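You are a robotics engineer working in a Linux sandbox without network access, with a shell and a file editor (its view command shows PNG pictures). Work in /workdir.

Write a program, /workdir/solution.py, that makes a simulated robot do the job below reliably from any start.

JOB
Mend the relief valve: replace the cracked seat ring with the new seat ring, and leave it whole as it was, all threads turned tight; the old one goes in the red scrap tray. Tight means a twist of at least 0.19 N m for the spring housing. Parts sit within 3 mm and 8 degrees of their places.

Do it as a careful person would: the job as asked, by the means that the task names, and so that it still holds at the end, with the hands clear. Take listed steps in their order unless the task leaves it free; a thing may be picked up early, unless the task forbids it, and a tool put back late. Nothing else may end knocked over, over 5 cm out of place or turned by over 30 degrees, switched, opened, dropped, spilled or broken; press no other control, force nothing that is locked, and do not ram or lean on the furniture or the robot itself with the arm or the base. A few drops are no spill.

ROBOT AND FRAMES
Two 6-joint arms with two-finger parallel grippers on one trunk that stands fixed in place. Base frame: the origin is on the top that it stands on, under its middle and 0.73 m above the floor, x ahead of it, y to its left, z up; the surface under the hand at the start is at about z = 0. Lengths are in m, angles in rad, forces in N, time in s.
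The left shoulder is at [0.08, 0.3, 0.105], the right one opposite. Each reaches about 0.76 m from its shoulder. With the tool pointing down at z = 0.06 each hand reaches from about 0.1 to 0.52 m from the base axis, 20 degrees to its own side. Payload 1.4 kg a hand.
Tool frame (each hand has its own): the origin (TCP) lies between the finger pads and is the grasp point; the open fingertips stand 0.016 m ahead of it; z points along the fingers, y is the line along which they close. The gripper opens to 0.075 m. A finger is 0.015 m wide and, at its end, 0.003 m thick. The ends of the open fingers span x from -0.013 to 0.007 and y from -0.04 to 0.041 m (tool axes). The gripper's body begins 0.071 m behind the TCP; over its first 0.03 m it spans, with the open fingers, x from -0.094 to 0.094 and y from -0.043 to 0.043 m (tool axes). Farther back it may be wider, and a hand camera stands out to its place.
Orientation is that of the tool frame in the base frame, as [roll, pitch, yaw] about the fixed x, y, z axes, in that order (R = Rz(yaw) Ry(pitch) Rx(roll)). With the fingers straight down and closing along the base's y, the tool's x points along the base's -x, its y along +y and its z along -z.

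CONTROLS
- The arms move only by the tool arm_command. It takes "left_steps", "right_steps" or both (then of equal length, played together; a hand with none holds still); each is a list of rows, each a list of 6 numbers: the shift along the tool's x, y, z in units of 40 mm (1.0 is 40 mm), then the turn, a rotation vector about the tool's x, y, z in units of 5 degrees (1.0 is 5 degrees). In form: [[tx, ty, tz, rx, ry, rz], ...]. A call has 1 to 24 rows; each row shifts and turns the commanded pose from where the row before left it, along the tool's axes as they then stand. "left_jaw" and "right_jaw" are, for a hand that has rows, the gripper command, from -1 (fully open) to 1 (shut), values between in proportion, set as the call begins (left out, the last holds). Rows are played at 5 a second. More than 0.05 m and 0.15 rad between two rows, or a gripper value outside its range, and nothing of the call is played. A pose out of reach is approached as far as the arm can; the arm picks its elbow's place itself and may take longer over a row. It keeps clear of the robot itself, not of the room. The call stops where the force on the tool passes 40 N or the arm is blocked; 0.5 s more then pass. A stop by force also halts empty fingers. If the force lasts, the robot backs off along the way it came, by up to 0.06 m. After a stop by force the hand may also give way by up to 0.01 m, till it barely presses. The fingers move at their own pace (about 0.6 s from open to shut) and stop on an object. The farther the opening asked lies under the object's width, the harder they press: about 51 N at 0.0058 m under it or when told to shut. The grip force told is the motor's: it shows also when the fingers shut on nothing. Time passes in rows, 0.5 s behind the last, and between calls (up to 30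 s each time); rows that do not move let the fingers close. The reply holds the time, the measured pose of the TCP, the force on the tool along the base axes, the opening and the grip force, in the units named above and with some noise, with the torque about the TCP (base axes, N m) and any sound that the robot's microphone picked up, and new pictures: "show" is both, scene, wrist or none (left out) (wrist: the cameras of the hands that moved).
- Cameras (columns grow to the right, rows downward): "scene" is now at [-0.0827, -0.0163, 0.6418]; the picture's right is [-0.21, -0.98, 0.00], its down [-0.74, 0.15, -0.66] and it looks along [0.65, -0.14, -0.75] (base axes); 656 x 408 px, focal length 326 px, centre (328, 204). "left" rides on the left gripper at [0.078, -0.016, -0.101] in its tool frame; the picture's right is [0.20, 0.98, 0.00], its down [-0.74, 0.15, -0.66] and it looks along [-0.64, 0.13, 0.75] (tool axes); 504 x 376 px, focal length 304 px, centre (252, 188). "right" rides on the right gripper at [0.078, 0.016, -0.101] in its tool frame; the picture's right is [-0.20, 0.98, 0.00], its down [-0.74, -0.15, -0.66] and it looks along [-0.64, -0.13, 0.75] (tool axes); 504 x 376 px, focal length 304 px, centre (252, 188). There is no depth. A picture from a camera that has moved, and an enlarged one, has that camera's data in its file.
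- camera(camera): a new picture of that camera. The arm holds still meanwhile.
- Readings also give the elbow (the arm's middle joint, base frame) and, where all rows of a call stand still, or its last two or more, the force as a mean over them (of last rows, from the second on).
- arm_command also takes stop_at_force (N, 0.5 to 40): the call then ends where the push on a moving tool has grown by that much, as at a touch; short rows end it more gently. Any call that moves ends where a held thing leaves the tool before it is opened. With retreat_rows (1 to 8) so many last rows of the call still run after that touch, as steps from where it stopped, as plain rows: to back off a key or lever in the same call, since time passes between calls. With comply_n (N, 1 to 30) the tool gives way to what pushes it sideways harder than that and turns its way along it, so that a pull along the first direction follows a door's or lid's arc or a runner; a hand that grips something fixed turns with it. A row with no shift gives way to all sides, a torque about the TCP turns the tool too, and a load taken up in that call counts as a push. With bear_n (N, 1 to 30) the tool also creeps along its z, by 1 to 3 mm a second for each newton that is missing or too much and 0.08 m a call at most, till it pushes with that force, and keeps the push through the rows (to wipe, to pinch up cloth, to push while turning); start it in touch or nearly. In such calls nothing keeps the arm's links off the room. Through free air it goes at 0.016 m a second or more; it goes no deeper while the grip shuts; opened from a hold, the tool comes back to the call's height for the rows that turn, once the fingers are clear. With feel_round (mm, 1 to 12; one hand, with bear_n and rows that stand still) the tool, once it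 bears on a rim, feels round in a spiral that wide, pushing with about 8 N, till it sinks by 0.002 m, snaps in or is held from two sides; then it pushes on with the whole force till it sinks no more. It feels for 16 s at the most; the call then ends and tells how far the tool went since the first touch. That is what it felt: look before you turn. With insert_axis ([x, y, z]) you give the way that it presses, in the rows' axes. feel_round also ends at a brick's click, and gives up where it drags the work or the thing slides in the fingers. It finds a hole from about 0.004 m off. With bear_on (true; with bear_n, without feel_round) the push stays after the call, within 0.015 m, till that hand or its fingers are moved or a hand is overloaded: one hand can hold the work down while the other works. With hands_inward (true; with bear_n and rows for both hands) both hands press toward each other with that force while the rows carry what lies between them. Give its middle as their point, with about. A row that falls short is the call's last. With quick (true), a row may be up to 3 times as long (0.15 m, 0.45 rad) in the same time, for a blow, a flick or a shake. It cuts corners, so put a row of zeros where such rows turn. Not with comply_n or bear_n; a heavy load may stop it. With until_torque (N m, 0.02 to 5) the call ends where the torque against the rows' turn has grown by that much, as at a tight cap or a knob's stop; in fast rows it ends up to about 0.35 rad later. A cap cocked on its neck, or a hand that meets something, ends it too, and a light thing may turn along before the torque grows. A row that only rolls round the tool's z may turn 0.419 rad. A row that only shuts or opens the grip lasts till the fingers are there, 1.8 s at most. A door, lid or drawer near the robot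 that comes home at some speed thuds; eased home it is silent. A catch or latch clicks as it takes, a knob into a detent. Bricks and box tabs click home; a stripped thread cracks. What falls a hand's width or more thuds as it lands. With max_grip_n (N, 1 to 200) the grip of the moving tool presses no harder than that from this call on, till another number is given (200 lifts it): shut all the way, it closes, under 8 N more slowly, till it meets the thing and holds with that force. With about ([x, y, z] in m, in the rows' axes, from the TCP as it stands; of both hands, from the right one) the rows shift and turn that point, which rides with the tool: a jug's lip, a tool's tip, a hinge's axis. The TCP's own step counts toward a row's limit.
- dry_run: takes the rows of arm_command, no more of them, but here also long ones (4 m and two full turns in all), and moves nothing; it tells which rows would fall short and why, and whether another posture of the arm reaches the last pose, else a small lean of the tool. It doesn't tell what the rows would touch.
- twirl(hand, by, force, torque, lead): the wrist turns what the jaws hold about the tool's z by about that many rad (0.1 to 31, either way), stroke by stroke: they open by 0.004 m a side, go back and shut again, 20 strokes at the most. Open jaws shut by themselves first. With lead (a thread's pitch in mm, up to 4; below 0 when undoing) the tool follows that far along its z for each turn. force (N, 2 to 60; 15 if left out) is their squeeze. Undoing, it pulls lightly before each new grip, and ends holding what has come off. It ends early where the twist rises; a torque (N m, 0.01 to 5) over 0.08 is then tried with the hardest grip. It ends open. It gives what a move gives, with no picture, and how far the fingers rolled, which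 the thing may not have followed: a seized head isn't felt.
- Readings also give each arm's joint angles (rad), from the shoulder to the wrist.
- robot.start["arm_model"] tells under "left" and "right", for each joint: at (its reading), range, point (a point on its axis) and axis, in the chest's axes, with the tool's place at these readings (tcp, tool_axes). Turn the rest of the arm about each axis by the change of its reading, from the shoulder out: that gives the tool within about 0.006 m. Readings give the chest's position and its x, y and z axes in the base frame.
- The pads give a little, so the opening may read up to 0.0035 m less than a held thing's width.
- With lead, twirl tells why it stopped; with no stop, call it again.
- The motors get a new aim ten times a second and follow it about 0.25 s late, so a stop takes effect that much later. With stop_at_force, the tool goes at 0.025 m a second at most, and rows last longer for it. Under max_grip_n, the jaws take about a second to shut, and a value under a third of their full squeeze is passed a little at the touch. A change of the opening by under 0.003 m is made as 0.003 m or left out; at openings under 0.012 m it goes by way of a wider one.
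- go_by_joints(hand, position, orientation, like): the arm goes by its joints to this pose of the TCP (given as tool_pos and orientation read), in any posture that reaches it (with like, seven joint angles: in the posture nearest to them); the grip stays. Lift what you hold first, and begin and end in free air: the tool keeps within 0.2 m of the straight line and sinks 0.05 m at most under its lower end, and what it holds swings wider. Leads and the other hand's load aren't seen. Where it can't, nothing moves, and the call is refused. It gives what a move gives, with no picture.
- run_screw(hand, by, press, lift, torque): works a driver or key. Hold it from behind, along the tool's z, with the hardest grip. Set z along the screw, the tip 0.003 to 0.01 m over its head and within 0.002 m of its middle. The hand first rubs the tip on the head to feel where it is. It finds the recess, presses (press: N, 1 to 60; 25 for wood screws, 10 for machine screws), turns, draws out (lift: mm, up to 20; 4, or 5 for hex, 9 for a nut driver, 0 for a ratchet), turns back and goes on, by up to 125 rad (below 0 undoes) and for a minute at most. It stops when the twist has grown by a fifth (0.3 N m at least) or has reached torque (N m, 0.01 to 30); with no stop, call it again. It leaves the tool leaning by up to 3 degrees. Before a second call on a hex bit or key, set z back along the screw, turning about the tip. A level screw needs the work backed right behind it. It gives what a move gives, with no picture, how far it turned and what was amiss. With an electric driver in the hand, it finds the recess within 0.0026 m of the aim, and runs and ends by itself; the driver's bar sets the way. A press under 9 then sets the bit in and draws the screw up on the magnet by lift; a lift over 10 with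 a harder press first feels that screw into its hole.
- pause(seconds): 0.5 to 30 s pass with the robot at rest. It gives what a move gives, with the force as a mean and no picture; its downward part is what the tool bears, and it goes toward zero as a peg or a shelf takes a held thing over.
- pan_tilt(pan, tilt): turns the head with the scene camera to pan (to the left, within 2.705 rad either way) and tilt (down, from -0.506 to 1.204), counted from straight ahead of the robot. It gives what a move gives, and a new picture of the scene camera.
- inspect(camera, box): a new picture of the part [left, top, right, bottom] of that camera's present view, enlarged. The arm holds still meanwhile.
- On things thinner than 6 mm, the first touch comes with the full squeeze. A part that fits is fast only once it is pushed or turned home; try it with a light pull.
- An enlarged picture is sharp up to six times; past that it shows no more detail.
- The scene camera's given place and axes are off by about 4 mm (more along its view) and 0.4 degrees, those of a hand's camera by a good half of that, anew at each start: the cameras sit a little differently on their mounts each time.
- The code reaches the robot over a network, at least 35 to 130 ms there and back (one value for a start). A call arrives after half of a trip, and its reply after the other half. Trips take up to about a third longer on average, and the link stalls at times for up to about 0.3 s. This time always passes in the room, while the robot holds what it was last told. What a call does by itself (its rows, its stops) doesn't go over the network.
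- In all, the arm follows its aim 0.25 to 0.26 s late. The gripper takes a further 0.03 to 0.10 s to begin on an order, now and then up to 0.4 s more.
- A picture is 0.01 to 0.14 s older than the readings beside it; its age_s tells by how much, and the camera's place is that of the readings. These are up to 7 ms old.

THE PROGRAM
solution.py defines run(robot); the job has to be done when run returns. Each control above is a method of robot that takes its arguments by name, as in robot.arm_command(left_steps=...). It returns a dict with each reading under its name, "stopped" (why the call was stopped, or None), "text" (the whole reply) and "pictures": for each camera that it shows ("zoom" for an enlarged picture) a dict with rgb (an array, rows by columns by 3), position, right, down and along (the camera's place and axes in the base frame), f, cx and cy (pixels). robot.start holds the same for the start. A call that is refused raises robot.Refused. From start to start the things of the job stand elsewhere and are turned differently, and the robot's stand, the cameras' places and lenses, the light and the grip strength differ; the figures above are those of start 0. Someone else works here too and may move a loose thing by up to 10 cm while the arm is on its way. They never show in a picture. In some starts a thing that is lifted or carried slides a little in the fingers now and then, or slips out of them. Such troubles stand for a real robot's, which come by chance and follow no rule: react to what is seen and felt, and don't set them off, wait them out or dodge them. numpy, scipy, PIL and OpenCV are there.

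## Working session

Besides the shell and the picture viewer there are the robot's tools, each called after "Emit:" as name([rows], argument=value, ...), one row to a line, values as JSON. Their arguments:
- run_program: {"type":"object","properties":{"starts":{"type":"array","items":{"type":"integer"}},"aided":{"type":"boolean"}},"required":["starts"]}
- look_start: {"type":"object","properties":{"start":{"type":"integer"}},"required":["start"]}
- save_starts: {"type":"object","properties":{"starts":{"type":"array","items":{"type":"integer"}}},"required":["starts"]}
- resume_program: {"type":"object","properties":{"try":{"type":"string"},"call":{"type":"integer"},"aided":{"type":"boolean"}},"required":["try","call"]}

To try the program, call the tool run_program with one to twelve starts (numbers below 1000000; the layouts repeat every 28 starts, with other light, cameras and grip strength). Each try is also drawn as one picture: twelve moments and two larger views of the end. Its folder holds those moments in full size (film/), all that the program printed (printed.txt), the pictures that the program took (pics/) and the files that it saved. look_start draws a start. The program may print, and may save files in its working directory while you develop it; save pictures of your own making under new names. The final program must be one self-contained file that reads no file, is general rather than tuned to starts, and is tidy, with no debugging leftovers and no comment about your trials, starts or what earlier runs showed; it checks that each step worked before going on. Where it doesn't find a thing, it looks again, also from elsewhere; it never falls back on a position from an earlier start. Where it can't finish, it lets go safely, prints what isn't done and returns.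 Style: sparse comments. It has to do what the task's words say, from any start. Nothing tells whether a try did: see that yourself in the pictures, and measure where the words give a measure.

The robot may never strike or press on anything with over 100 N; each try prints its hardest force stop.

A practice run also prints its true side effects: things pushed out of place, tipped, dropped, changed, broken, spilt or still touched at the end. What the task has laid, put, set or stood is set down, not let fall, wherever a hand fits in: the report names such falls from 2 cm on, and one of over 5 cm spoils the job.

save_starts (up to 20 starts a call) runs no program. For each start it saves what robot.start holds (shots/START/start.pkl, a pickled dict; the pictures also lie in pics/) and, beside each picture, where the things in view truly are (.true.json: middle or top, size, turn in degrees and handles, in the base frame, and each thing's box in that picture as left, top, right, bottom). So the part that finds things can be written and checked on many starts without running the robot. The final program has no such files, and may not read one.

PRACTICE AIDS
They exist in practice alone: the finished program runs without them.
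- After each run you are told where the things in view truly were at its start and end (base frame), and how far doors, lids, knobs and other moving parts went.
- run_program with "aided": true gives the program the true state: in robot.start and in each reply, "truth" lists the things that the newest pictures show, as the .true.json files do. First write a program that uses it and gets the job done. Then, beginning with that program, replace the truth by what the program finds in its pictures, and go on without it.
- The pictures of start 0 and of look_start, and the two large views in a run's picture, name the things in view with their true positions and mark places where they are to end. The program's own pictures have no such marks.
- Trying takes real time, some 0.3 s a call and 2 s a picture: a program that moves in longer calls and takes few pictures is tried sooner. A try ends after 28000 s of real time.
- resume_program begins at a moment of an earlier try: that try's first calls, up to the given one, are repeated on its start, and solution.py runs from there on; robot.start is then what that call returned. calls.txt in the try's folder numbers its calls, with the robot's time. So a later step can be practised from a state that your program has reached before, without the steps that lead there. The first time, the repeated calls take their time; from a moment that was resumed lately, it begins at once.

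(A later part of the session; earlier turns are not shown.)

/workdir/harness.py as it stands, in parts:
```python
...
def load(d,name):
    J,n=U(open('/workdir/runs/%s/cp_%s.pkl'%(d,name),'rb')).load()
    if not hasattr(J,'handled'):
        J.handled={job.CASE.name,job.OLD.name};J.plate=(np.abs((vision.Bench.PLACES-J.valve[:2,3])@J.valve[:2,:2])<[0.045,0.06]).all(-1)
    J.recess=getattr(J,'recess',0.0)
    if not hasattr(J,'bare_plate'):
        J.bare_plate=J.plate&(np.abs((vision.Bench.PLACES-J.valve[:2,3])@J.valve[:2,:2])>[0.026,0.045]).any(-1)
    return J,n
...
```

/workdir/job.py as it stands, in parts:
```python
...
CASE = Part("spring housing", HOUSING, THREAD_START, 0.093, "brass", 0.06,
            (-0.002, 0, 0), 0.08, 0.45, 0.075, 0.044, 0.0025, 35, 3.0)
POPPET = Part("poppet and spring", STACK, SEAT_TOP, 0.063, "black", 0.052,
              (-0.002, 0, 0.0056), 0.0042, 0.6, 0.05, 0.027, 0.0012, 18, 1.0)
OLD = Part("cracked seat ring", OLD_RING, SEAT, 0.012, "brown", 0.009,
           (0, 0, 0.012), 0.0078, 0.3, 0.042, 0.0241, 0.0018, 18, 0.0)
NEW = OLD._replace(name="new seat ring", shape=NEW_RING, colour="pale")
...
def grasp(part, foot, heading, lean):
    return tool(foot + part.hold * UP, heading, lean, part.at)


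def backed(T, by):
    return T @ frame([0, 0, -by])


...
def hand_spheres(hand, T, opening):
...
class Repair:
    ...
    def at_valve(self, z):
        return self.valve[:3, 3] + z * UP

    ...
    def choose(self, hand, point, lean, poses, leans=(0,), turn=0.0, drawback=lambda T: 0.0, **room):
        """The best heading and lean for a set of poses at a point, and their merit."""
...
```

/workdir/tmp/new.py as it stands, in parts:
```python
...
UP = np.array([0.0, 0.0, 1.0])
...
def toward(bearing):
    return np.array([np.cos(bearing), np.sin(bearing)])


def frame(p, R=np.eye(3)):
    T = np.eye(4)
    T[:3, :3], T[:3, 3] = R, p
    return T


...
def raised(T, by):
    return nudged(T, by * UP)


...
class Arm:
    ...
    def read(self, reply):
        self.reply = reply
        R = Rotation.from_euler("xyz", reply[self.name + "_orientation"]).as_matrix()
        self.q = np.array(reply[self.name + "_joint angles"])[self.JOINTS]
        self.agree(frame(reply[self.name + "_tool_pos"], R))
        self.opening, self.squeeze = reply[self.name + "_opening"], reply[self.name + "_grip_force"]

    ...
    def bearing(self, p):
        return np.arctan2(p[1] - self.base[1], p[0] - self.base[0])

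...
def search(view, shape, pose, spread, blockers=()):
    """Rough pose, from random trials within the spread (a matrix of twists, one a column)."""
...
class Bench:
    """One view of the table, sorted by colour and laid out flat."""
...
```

View /workdir/tmp/m.png

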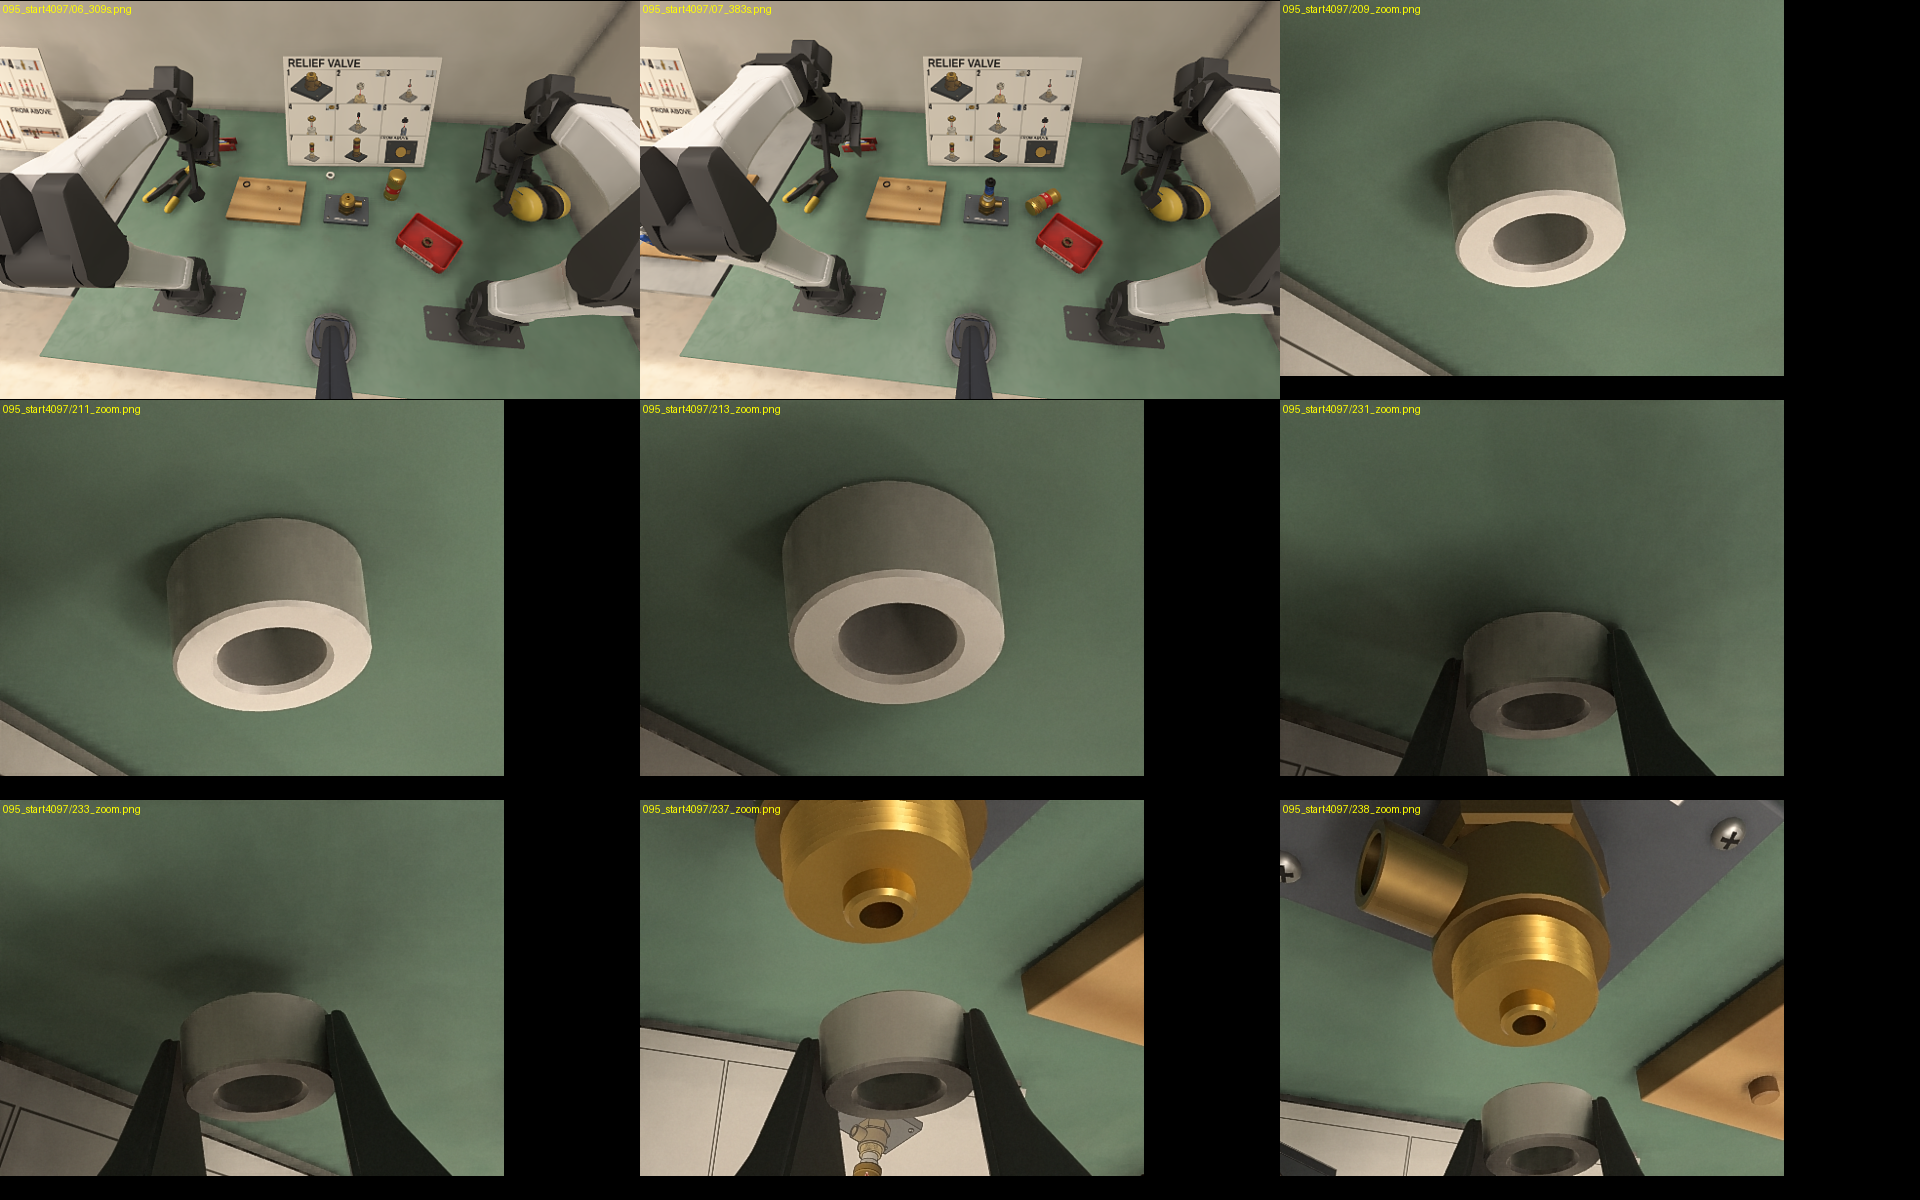

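```bash
cd /workdir && cat > tmp/park.py <<'E'
import sys,glob,os,time,re,numpy as np
sys.path.insert(0,'/workdir')
rows=[]
for d in sorted(glob.glob('runs/0[789]*_start*')):
    if not os.path.exists(d+'/log.txt') or not d[-4:].isdigit(): continue
    t=open(d+'/log.txt').read()
    if '== fit_new_ring' not in t or '== fit_housing' not in t: continue
    m=re.search(r'choose \[(.*?)\] swing (\S+) lean (\S+) merit (\S+)',t.split('== fit_new_ring')[1])
    h=re.search(r'choose \[(.*?)\] swing (\S+) lean (\S+) merit (\S+)',t.split('== fit_housing')[1])
    if m and h: rows.append((float(m.group(4)),d[5:],int(d[-4:])%28,m.group(1),m.group(2),m.group(3),h.group(1)))
rows.sort();print(len(rows))
for r in rows[:14]: print(r)
print([ (r[0],r[1],r[6]) for r in rows if r[2]==4097%28])
E
python tmp/park.py
```

```text
78
(-0.9, '075_start3500', 0, ' 0.39 -0.01  0.  ', '0.00', '0.30', ' 0.19 -0.    0.  ')
(-0.6, '078_start4004', 0, ' 0.4  -0.01  0.  ', '-1.00', '0.30', ' 0.19 -0.02  0.  ')
(-0.5, '070_start3024', 0, ' 0.4  -0.02  0.  ', '-1.00', '0.45', ' 0.19 -0.02  0.  ')
(-0.5, '076_start3528', 0, ' 0.39 -0.01  0.  ', '-1.00', '0.45', ' 0.18 -0.02  0.  ')
(-0.4, '078_start4013', 9, '0.46 0.03 0.  ', '0.60', '0.60', ' 0.2 -0.   0. ')
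(-0.2, '086_start4041', 9, '0.45 0.03 0.  ', '0.60', '0.72', ' 0.19 -0.    0.  ')
(-0.1, '075_start3509', 9, '0.45 0.03 0.  ', '0.60', '0.60', ' 0.19 -0.02  0.  ')
(0.0, '075_start3508', 8, '0.42 0.07 0.  ', '0.60', '0.45', ' 0.19 -0.03  0.  ')
(0.0, '078_start4012', 8, '0.42 0.07 0.  ', '0.60', '0.30', ' 0.18 -0.02  0.  ')
(0.0, '086_start4040', 8, '0.43 0.07 0.  ', '0.60', '0.45', ' 0.19 -0.01  0.  ')
(-0.0, '093_start3508', 8, '0.42 0.07 0.  ', '0.60', '0.45', ' 0.19 -0.03  0.  ')
(0.1, '079_start4025', 21, ' 0.43 -0.01  0.  ', '-1.40', '0.45', ' 0.38 -0.15  0.  ')
(0.2, '075_start3512', 12, ' 0.4  -0.06  0.  ', '-0.80', '0.15', ' 0.19 -0.02  0.  ')
(0.2, '079_start4016', 12, ' 0.4  -0.05  0.  ', '-0.80', '0.15', ' 0.18 -0.02  0.  ')
[(-0.4, '078_start4013', ' 0.2 -0.   0. '), (-0.2, '086_start4041', ' 0.19 -0.    0.  '), (-0.1, '075_start3509', ' 0.19 -0.02  0.  ')]
```

```bash
cd /workdir && cat > tmp/park2.py <<'E'
import sys,glob,os,numpy as np
sys.path.insert(0,'/workdir')
os.environ['OMP_NUM_THREADS']='1'
import harness,job
from job import *
from multiprocessing import Pool
job.print=lambda *a:None
def places(self,hand,near,extra):
    P=Bench.PLACES[::5, ::5].reshape(-1, 2)
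    gap=np.minimum(self.gaps[0][0][::5, ::5].ravel(),0.07);c=self.valve[:2,3]
    K=[(c+0.13*(o.base-c)/norm(o.base-c),0.085) for o in self.hands]+[(c,0.14)]
    if self.ring is not None:
        r=self.ring[:2,3];K.append((r,0.12))
        if extra: K.append((r+extra[0]*(hand.base-r)/norm(hand.base-r),extra[1]))
    for at,d in K: gap=np.minimum(gap,norm(P-at,axis=1)-d+0.07)
    reach=norm(P-hand.base,axis=1)
    s=gap-0.1*norm(P-near[:2],axis=1)-np.abs(reach-np.clip(reach,0.27,0.42))
    for _ in range(6):
        i=s.argmax();yield np.r_[P[i],0],s[i]
        s=np.where(norm(P-P[i],axis=1)<0.04,-np.inf,s)
def one(d):
    J,_=harness.load(d,'prepare');h=J.main
    if J.ring is None: return d,None
    out=[]
    for extra in (None,(0.1,0.13),(0.09,0.15)):
        J.parked=None;J.fitted=[OLD,POPPET];O=[]
        for spot,s in places(J,h,J.at_valve(0),extra):
            m=J.choose(h,spot,J.lean,lambda a,l:[grasp(CASE,spot+z*UP,a,l) for z in (0,0.13)])[2]
            O.append((s+0.015*m,spot,m))
        sc,spot,m=max(O,key=lambda o:o[0])
        far=[o[0] for o in O if norm(o[1]-spot)>0.12]
        J.parked=frame(spot);J.fitted=[]
        def poses(a,l):
            T=grasp(NEW,J.ring[:3,3],a,l);return [T,backed(T,0.028),backed(T,0.07),raised(T,0.058)]
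        G=J.gaps;cell=Bench.PLACES-J.ring[:2,3];J.gaps=[(np.where(norm(cell,axis=-1)<0.04,np.maximum(g,0.03),g),t) for g,t in G]
        a,l,mr=J.choose(h,J.ring[:3,3],NEW.lean,poses,(0,0.15,-0.15,0.3,0.42),opening=NEW.opening);J.gaps=G
        cl=min((np.hypot(np.maximum(norm(c[:,:2]-spot[:2],axis=1)-0.024,0),np.maximum(c[:,2]-0.093,0))-r).min() for c,r in (hand_spheres(h,T,0.042) for T in poses(a,l)))
        free=G[0][0][tuple(((spot[:2]-Bench.CORNER)/Bench.CELL).astype(int))]
        out.append('(%.2f %5.2f) m%4.1f fr%3.0f cl%3.0f lead%3.0f'%(*spot[:2],m,free*1e3,cl*1e3,(sc-max(far))*1e3 if far else 99))
    return d,'ring %.2f %5.2f | '%tuple(J.ring[:2,3])+' | '.join(out)
D={}
for d in sorted(glob.glob('runs/0[789]*_start*')):
    if os.path.exists(d+'/cp_prepare.pkl') and d[-4:].isdigit(): D[int(d[-4:])%28]=d[5:]
L=[D[k] for k in sorted(D)]+['078_start4013','075_start3509','079_start4025']
with Pool(6) as p:
    for d,s in p.imap(one,L): print(int(d[-4:])%28,d[-4:],s)
E
time python tmp/park2.py
```

```text
0 4060 None
1 4005 ring 0.23  0.11 | (0.34  0.04) m 3.0 fr 82 cl 44 lead  8 | (0.34  0.04) m 3.0 fr 82 cl 44 lead  8 | (0.34  0.04) m 3.0 fr 82 cl 44 lead  8
2 3026 ring 0.24 -0.03 | (0.16  0.06) m 3.0 fr105 cl 44 lead 99 | (0.16  0.06) m 3.0 fr105 cl 44 lead 99 | (0.16  0.06) m 3.0 fr105 cl 44 lead 99
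3 4007 ring 0.26  0.03 | (0.39  0.06) m 3.0 fr 71 cl 53 lead 10 | (0.39  0.06) m 3.0 fr 71 cl 53 lead 13 | (0.39  0.06) m 3.0 fr 71 cl 53 lead 14
4 4008 ring 0.23 -0.00 | (0.17  0.10) m 3.0 fr102 cl 41 lead  7 | (0.17  0.10) m 3.0 fr102 cl 41 lead  7 | (0.17  0.10) m 3.0 fr102 cl 41 lead  7
5 4009 ring 0.25 -0.11 | (0.19  0.00) m 3.0 fr 98 cl 44 lead 99 | (0.19  0.00) m 3.0 fr 98 cl 44 lead 99 | (0.19  0.00) m 3.0 fr 98 cl 44 lead 99
6 4010 ring 0.23  0.24 | (0.35  0.04) m 3.0 fr 79 cl142 lead  6 | (0.35  0.04) m 3.0 fr 79 cl142 lead  6 | (0.35  0.04) m 3.0 fr 79 cl142 lead  6
7 4067 ring 0.32 -0.01 | (0.18  0.05) m 3.0 fr122 cl 26 lead 13 | (0.13  0.03) m 3.0 fr 72 cl 60 lead  7 | (0.14 -0.03) m 3.0 fr 80 cl 79 lead  7
8 3508 ring 0.42  0.07 | (0.19 -0.03) m 3.0 fr 96 cl142 lead 22 | (0.19 -0.03) m 3.0 fr 96 cl142 lead 22 | (0.19 -0.03) m 3.0 fr 96 cl142 lead 22
9 4041 ring 0.45  0.03 | (0.19  0.00) m 3.0 fr 94 cl 80 lead  0 | (0.19  0.00) m 3.0 fr 94 cl 80 lead  2 | (0.19  0.00) m 3.0 fr 94 cl 80 lead  4
10 4042 ring 0.42  0.02 | (0.38 -0.16) m 3.0 fr 76 cl 28 lead  4 | (0.41 -0.16) m 3.0 fr 80 cl 21 lead  3 | (0.34 -0.19) m 3.0 fr 80 cl 61 lead  2
11 4043 ring 0.41 -0.10 | (0.31 -0.17) m 3.0 fr 92 cl 30 lead  8 | (0.42 -0.25) m 3.0 fr 74 cl 60 lead 14 | (0.42 -0.27) m 3.0 fr 72 cl 78 lead 12
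12 4100 None
13 4101 ring 0.24  0.07 | (0.19 -0.04) m 3.0 fr102 cl 18 lead 11 | (0.12  0.09) m 3.0 fr 85 cl 37 lead  6 | (0.11  0.11) m 3.0 fr 92 cl 52 lead  4
14 4102 ring 0.29 -0.13 | (0.19 -0.03) m 3.0 fr100 cl 58 lead 99 | (0.19 -0.03) m 3.0 fr100 cl 58 lead 99 | (0.19 -0.03) m 3.0 fr100 cl 58 lead 99
15 4103 ring 0.41  0.01 | (0.18 -0.02) m 3.0 fr 98 cl123 lead  7 | (0.18 -0.02) m 3.0 fr 98 cl123 lead  7 | (0.18 -0.02) m 3.0 fr 98 cl123 lead  7
16 4104 ring 0.43 -0.13 | (0.19  0.02) m 3.0 fr 69 cl171 lead  1 | (0.19  0.02) m 3.0 fr 69 cl171 lead 10 | (0.19  0.02) m 3.0 fr 69 cl171 lead 10
17 4105 ring 0.22  0.18 | (0.39  0.05) m 3.0 fr 73 cl110 lead  6 | (0.39  0.05) m 3.0 fr 73 cl110 lead  6 | (0.39  0.05) m 3.0 fr 73 cl110 lead  6
18 4106 ring 0.36 -0.14 | (0.33 -0.26) m 3.0 fr108 cl 22 lead  0 | (0.13  0.11) m 3.0 fr 72 cl251 lead  0 | (0.13  0.11) m 3.0 fr 72 cl251 lead  3
19 4107 ring 0.28  0.05 | (0.38 -0.15) m 3.0 fr 74 cl148 lead  6 | (0.38 -0.15) m 3.0 fr 74 cl148 lead  6 | (0.38 -0.15) m 3.0 fr 74 cl148 lead 99
20 4108 ring 0.23  0.04 | (0.14 -0.04) m 3.0 fr 78 cl 15 lead  9 | (0.12  0.08) m 2.6 fr 79 cl 37 lead  4 | (0.13  0.10) m 3.0 fr 99 cl 39 lead  9
21 4025 None
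22 4026 ring 0.20 -0.12 | (0.18  0.00) m 3.0 fr 98 cl 43 lead 99 | (0.18  0.00) m 3.0 fr 98 cl 43 lead 99 | (0.18  0.00) m 3.0 fr 98 cl 43 lead 99
23 4027 ring 0.27 -0.08 | (0.41 -0.14) m 3.0 fr 72 cl 77 lead  0 | (0.41 -0.14) m 3.0 fr 72 cl 77 lead  0 | (0.41 -0.14) m 3.0 fr 72 cl 77 lead  0
24 3524 ring 0.24 -0.07 | (0.43 -0.13) m 3.0 fr 74 cl118 lead  2 | (0.43 -0.13) m 3.0 fr 74 cl118 lead  2 | (0.43 -0.13) m 3.0 fr 74 cl118 lead  2
25 3525 None
26 3526 None
27 4059 ring 0.26  0.03 | (0.38  0.04) m 3.0 fr 70 cl 40 lead 10 | (0.38  0.04) m 3.0 fr 70 cl 40 lead 12 | (0.38  0.04) m 3.0 fr 70 cl 40 lead 14
9 4013 ring 0.46  0.03 | (0.20  0.00) m 3.0 fr 94 cl165 lead  0 | (0.20  0.00) m 3.0 fr 94 cl165 lead  2 | (0.20  0.00) m 3.0 fr 94 cl165 lead  4
9 3509 ring 0.45  0.03 | (0.19 -0.02) m 3.0 fr100 cl140 lead  0 | (0.19 -0.02) m 3.0 fr100 cl140 lead  2 | (0.19 -0.02) m 3.0 fr100 cl140 lead  3
21 4025 None
real	0m16.191s
user	0m30.456s
sys	0m0.604s
```

```bash
cd /workdir && ls runs/095_start4097/pics | sed -n 1,40p | grep png | tr '\n' ' '; python - <<'E'
s=open('tmp/park2.py').read()
s=s.replace("if extra: K.append((r+extra[0]*(hand.base-r)/norm(hand.base-r),extra[1]))",
"""if extra:
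            st,*sides=[r-0.13*toward(hand.bearing(r)+w) for w in (0,-0.6,0.6)]
            K+=[(at,0.085) for at in sides if norm(st-c)<extra]""").replace("(None,(0.1,0.13),(0.09,0.15))","(None,0.08)")
open('tmp/park3.py','w').write(s)
E
python tmp/park3.py | awk -F'|' '$2!=$3'; python - <<'E'
import json;print(json.load(open('/workdir/runs/095_start4097/pics/012_zoom.json')))
E
```

```text
000_left.png 000_right.png 000_scene.png 001_scene.png 002_zoom.png 003_zoom.png 006_zoom.png 010_scene.png 011_scene.png 012_zoom.png 014_zoom.png 017_zoom.png 021_zoom.png 023_zoom.png 026_zoom.png 028_zoom.png 103_zoom.png 105_zoom.png 109_zoom.png 113_zoom.png 1 4005 ring 0.23  0.11 | (0.34  0.04) m 3.0 fr 82 cl 44 lead  8 | (0.34  0.04) m 3.0 fr 82 cl 44 lead  8
2 3026 ring 0.24 -0.03 | (0.16  0.06) m 3.0 fr105 cl 44 lead 99 | (0.16  0.06) m 3.0 fr105 cl 44 lead 99
3 4007 ring 0.26  0.03 | (0.39  0.06) m 3.0 fr 71 cl 53 lead 10 | (0.39  0.06) m 3.0 fr 71 cl 53 lead 10
4 4008 ring 0.23 -0.00 | (0.17  0.10) m 3.0 fr102 cl 41 lead  7 | (0.17  0.10) m 3.0 fr102 cl 41 lead  7
5 4009 ring 0.25 -0.11 | (0.19  0.00) m 3.0 fr 98 cl 44 lead 99 | (0.19  0.00) m 3.0 fr 98 cl 44 lead 99
6 4010 ring 0.23  0.24 | (0.35  0.04) m 3.0 fr 79 cl142 lead  6 | (0.35  0.04) m 3.0 fr 79 cl142 lead  6
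7 4067 ring 0.32 -0.01 | (0.18  0.05) m 3.0 fr122 cl 26 lead 13 | (0.18  0.05) m 3.0 fr122 cl 26 lead 13
8 3508 ring 0.42  0.07 | (0.19 -0.03) m 3.0 fr 96 cl142 lead 22 | (0.19 -0.03) m 3.0 fr 96 cl142 lead 22
9 4041 ring 0.45  0.03 | (0.19  0.00) m 3.0 fr 94 cl 80 lead  0 | (0.19  0.00) m 3.0 fr 94 cl 80 lead  4
10 4042 ring 0.42  0.02 | (0.38 -0.16) m 3.0 fr 76 cl 28 lead  4 | (0.34 -0.18) m 3.0 fr 75 cl 52 lead  3
11 4043 ring 0.41 -0.10 | (0.31 -0.17) m 3.0 fr 92 cl 30 lead  8 | (0.31 -0.17) m 3.0 fr 92 cl 30 lead  8
13 4101 ring 0.24  0.07 | (0.19 -0.04) m 3.0 fr102 cl 18 lead 11 | (0.19 -0.04) m 3.0 fr102 cl 18 lead 11
14 4102 ring 0.29 -0.13 | (0.19 -0.03) m 3.0 fr100 cl 58 lead 99 | (0.19 -0.03) m 3.0 fr100 cl 58 lead 99
15 4103 ring 0.41  0.01 | (0.18 -0.02) m 3.0 fr 98 cl123 lead  7 | (0.18 -0.02) m 3.0 fr 98 cl123 lead  7
16 4104 ring 0.43 -0.13 | (0.19  0.02) m 3.0 fr 69 cl171 lead  1 | (0.19  0.02) m 3.0 fr 69 cl171 lead  1
17 4105 ring 0.22  0.18 | (0.39  0.05) m 3.0 fr 73 cl110 lead  6 | (0.39  0.05) m 3.0 fr 73 cl110 lead  6
18 4106 ring 0.36 -0.14 | (0.33 -0.26) m 3.0 fr108 cl 22 lead  0 | (0.33 -0.26) m 3.0 fr108 cl 22 lead  0
19 4107 ring 0.28  0.05 | (0.38 -0.15) m 3.0 fr 74 cl148 lead  6 | (0.38 -0.15) m 3.0 fr 74 cl148 lead  6
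20 4108 ring 0.23  0.04 | (0.14 -0.04) m 3.0 fr 78 cl 15 lead  9 | (0.14 -0.04) m 3.0 fr 78 cl 15 lead  9
22 4026 ring 0.20 -0.12 | (0.18  0.00) m 3.0 fr 98 cl 43 lead 99 | (0.18  0.00) m 3.0 fr 98 cl 43 lead 99
23 4027 ring 0.27 -0.08 | (0.41 -0.14) m 3.0 fr 72 cl 77 lead  0 | (0.41 -0.14) m 3.0 fr 72 cl 77 lead  0
24 3524 ring 0.24 -0.07 | (0.43 -0.13) m 3.0 fr 74 cl118 lead  2 | (0.43 -0.13) m 3.0 fr 74 cl118 lead  2
27 4059 ring 0.26  0.03 | (0.38  0.04) m 3.0 fr 70 cl 40 lead 10 | (0.38  0.04) m 3.0 fr 70 cl 40 lead 10
9 4013 ring 0.46  0.03 | (0.20  0.00) m 3.0 fr 94 cl165 lead  0 | (0.20  0.00) m 3.0 fr 94 cl165 lead  4
9 3509 ring 0.45  0.03 | (0.19 -0.02) m 3.0 fr100 cl140 lead  0 | (0.19 -0.02) m 3.0 fr100 cl140 lead  4
{'position': [-0.0869, 0.0073, 0.6344], 'right': [0.0993, -0.9951, 0.0], 'down': [-0.8089, -0.0808, -0.5824], 'along': [0.5795, 0.0578, -0.8129], 'f': 1677.4, 'cx': 271.0, 'cy': 360.0, 'age_s': 0.049}
```

```bash
cd /workdir && ls && cmp solution.py old/solution_094.py && echo same && python -m py_compile solution.py && wc -l solution.py && grep -nE "open\(|pickle|truth|np\.load|imwrite|\.save\(" solution.py; grep -n "#" solution.py | head -60
```

```text
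__pycache__
ba.py
brief.sh
build.py
crop.py
dev.py
downs.py
ed.py
ends.py
ev.sh
final.py
fitset.py
gap2.py
gapstat.py
harness.py
hset.pkl
inner.py
job.py
kin.py
mk_held.py
mk_held2.py
mkset.py
mont.py
mot.py
motion.py
old
ov.py
pics
plot.py
qstat.py
resid.py
runs
rz.py
shots
side.py
slips.py
solution.py
solution_harness.py
start0
sumup.sh
t_b.py
t_bias.py
t_bias2.py
t_bias3.py
t_col.py
t_h.py
t_held.py
t_held2.py
t_hid.py
t_l.py
t_lab.py
t_lab2.py
t_lab3.py
t_ly.py
t_ly2.py
t_mat.py
t_mat2.py
t_pale.py
t_pale2.py
t_plan.py
t_plan2.py
t_plan3.py
t_probe.py
t_rc.py
t_reach.py
t_right.py
t_right2.py
t_right3.py
t_right4.py
t_right5.py
t_sc.py
t_sc2.py
t_watch.py
t_watch2.py
tight.py
tmp
vd.py
vision.py
vt.py
same
1566 solution.py
246:# How the colour changes where an edge is crossed inward
655:# z: its foot on the valve; colour: shows `patch` above its foot; at: the tool's point that goes `hold` above its foot
666:# Down over the poppet's tip, its disc and the thread: the foot's height, the drop to it and how true the aim has to be
727:    # Seeing
875:    # Planning and moving
1005:    # Taking and letting go
1262:    # The spring housing
1444:    # The inner parts
1512:    # The job
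```

```bash
cd /workdir && grep -n "def \|^class " solution.py | sed -n 1,200p; grep -n "free_places" job.py vision.py motion.py
```

```text
15:class Trouble(Exception):
19:def rot(v):
23:def toward(bearing):
27:def frame(p, R=np.eye(3)):
33:def apply(T, points):
37:def twist(A, B):
41:def nudged(T, step):
46:def raised(T, by):
50:def turned(T, angle, about):
55:def tool(point, heading, lean, at=(0, 0, 0)):
60:class Arm:
67:    def __init__(self, robot, name):
80:    def read(self, reply):
87:    def agree(self, told):
93:    def chain(self, q):
103:    def forward(self, q):
108:    def pose(self):
111:    def solve(self, T, q=None):
124:    def bearing(self, p):
127:    def reachable(self, T):
136:    def play(self, rows, jaw=None, **options):
146:    def set_aim(self):
155:    def send(self, aims, **options):
167:    def lead(self, q, way):
172:    def follow(self, path, **options):
180:    def rest(self):
183:    def route(self, goals, step, turn):
198:    def move(self, *goals, step=0.025, turn=0.1, **options):
201:    def settle(self, goal, within=0.001):
208:    def point_slopes(self, at):
212:    def inch(self, at, target, within=0.0004):
228:    def sink(self, at, depth):
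234:    def stir(self, at, depth):
242:    def jaws(self, opening, force=200):
251:class View:
252:    def __init__(self, picture):
260:    def eye(self):
263:    def project(self, points):
267:    def shows(self, pixels, margin=2):
271:def hidden(points, eye, solids):
284:class Shape:
287:    def __init__(self, solids=(), walls=(), rims=(), lines=None):
290:    def topped(self, other, z):
295:    def either_way(self, height):
297:        def lines(eye):
303:    def edges(self, eye):
322:def plate_outline(eye):
341:class Outline:
344:    def __init__(self, view, shape, pose, blockers=()):
363:    def response(self, cell, reach, width):
376:def search(view, shape, pose, spread, blockers=()):
399:def refine(view, shape, pose, prior, spread, blockers=()):
424:def loose(shift, tilt=0.0, turn=0.0):
429:def fit(view, shape, pose, spread, blockers=()):
433:def ring_shape(cue):
464:def finger_shape(opening):
465:    def lines(_):
477:def convex_blocker(corners):
480:    def blocks(points, eye):
487:def shape_blocker(shape, pose):
491:def around(pose, radius, low, high):
495:def label(view, pose):
504:def take(robot, camera, lens, points=None):
516:class Hand(Arm):
519:    def __init__(self, robot, name):
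527:    def carried(self):
531:    def lean(self):
535:    def holds(self):
538:    def look(self, points=None):
545:    def fingers(self):
549:    def find_fingers(self):
557:    def slopes(self, point):
561:    def sight(self, view, shape, pose, blockers=()):
580:class Bench:
585:    def __init__(self, view):
604:    def flat(self, mask, z, nearer=0.0):
610:    def share(self, layer, inner, outer):
616:    def peaks(self, score, least, z):
624:    def housings(self, z):
630:    def labels(self):
635:    def rings(self, colour, ground, z=0.0, within=True):
640:    def springs(self):
643:    def tray(self):
670:class Slipped(Trouble):
674:def grasp(part, foot, heading, lean):
678:def backed(T, by):
682:def fallen(part):
688:def tipped(part, middle, yaw, rise=0.0, gap=0.0):
694:def coloured(view, part, pose):
701:def best_fit(view, shape, poses, spread):
705:def hand_spheres(hand, T, opening):
714:def lowest(hand, T):
719:class Repair:
720:    def __init__(self, robot):
729:    def corrected(self, view):
733:    def scene(self, points=None):
736:    def turn_head(self, pan, tilt):
739:    def at_valve(self, z):
743:    def valve_top(self):
746:    def gazes(self):
755:    def find_valve(self):
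774:    def cameras(self):
789:    def spots(self, bench, part):
801:    def find(self, part, cameras):
818:    def survey(self, part=None, pose=None):
836:    def stacked(self):
839:    def blockers(self):
843:    def screens(self, part):
848:    def sight_boss(self, hand):
851:    def see_held(self, hand, shift=0.002, tilt=0.04):
866:    def see_seated(self, hand, part):
877:    def room(self, hand, T, opening=0.075, skip=(), sinking=0.0):
898:    def merit(self, hand, poses, **room):
908:    def choose(self, hand, point, lean, poses, leans=(0,), turn=0.0, drawback=lambda T: 0.0, **room):
920:    def free_places(self, hand, near):
935:    def check(self, hand):
945:    def confirm(self, hand):
955:    def go(self, hand, *goals, **options):
962:    def clear_height(self, hand):
965:    def travel(self, hand, goal, **options):
971:    def stand_by(self, hand, lean=0.45):
976:    def prepare(self):
990:    def calibrate(self, hand, turns):
991:        def poses(heading, lean):
1007:    def grip(self, hand, part, pose):
1014:    def lift(self, hand):
1035:    def release(self, hand, back=0.045):
1042:    def touch_down(self, hand, goal, farther=0.0):
1049:    def close_in(self, hand, part, pose, goal):
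1068:    def pick_up(self, hand, part, turn):
1080:        def poses(heading, lean):
1084:        def unseen(T):
1092:    def tipping_ways(self, part, pose, rise, least):
1114:    def plan_righting(self, part, pose):
1123:    def stand_up(self, part, pose):
1139:    def take_from_valve(self, hand, part):
1142:        def poses(heading, lean):
1170:    def fetch(self, hand, part):
1182:    def may_be_on_valve(self, part):
1191:    def put_back(self, hand):
1200:    def transfer(self, hand, part, put, arrived=lambda: False):
1223:    def centre(self, hand, point, gap, within, observe):
1235:    def let_down(self, hand, foot, gap, within, observe):
1264:    def on_housing(self, foot, heading):
1267:    def plan_strokes(self):
1271:        def poses(heading, lean):
1285:    def swing(self, hand, heading, rise=0.0, turn=0.13, **options):
1296:    def take_hold(self, hand, heading):
1301:    def foot_after(self, turn):
1304:    def stroke(self, hand, start, end, force, **options):
1317:    def reach_housing(self, hand):
1324:    def unscrew(self, hand):
1336:    def laid(self, hand, place):
1341:    def upright(self, hand, foot):
1344:    def set_down(self, hand):
1348:        def poses(heading, lean):
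1363:    def draw_off(self, hand):
1372:    def park_housing(self, hand):
1382:    def watch_housing(self, hand):
1393:    def hold_over_valve(self, hand, heading):
1398:    def label_error(self, hand):
1403:    def put_housing_on(self, hand):
1406:        def poses(heading, lean):
1422:    def tighten(self, hand):
1427:    def screw_on(self):
1446:    def hold_poppet(self, hand):
1451:    def ring_in_tray(self):
1459:    def find_tray(self):
1468:    def scrap(self, hand):
1469:        def poses(heading, lean):
1490:    def watch_seat(self, hand):
1494:    def seat(self, hand):
1498:        def poses(heading, lean):
1514:    def remove_housing(self):
1517:    def remove_poppet(self):
1520:    def scrap_old_ring(self):
1524:    def fit_new_ring(self):
1527:    def fit_poppet(self):
1530:    def fit_housing(self):
1533:    def give_up(self):
1556:def run(robot):
job.py:271:    def free_places(self, hand, near):
job.py:453:                places = self.free_places(hand, middle if rise else self.at_valve(0))
job.py:708:        for spot, score in self.free_places(hand, self.at_valve(0)):
```

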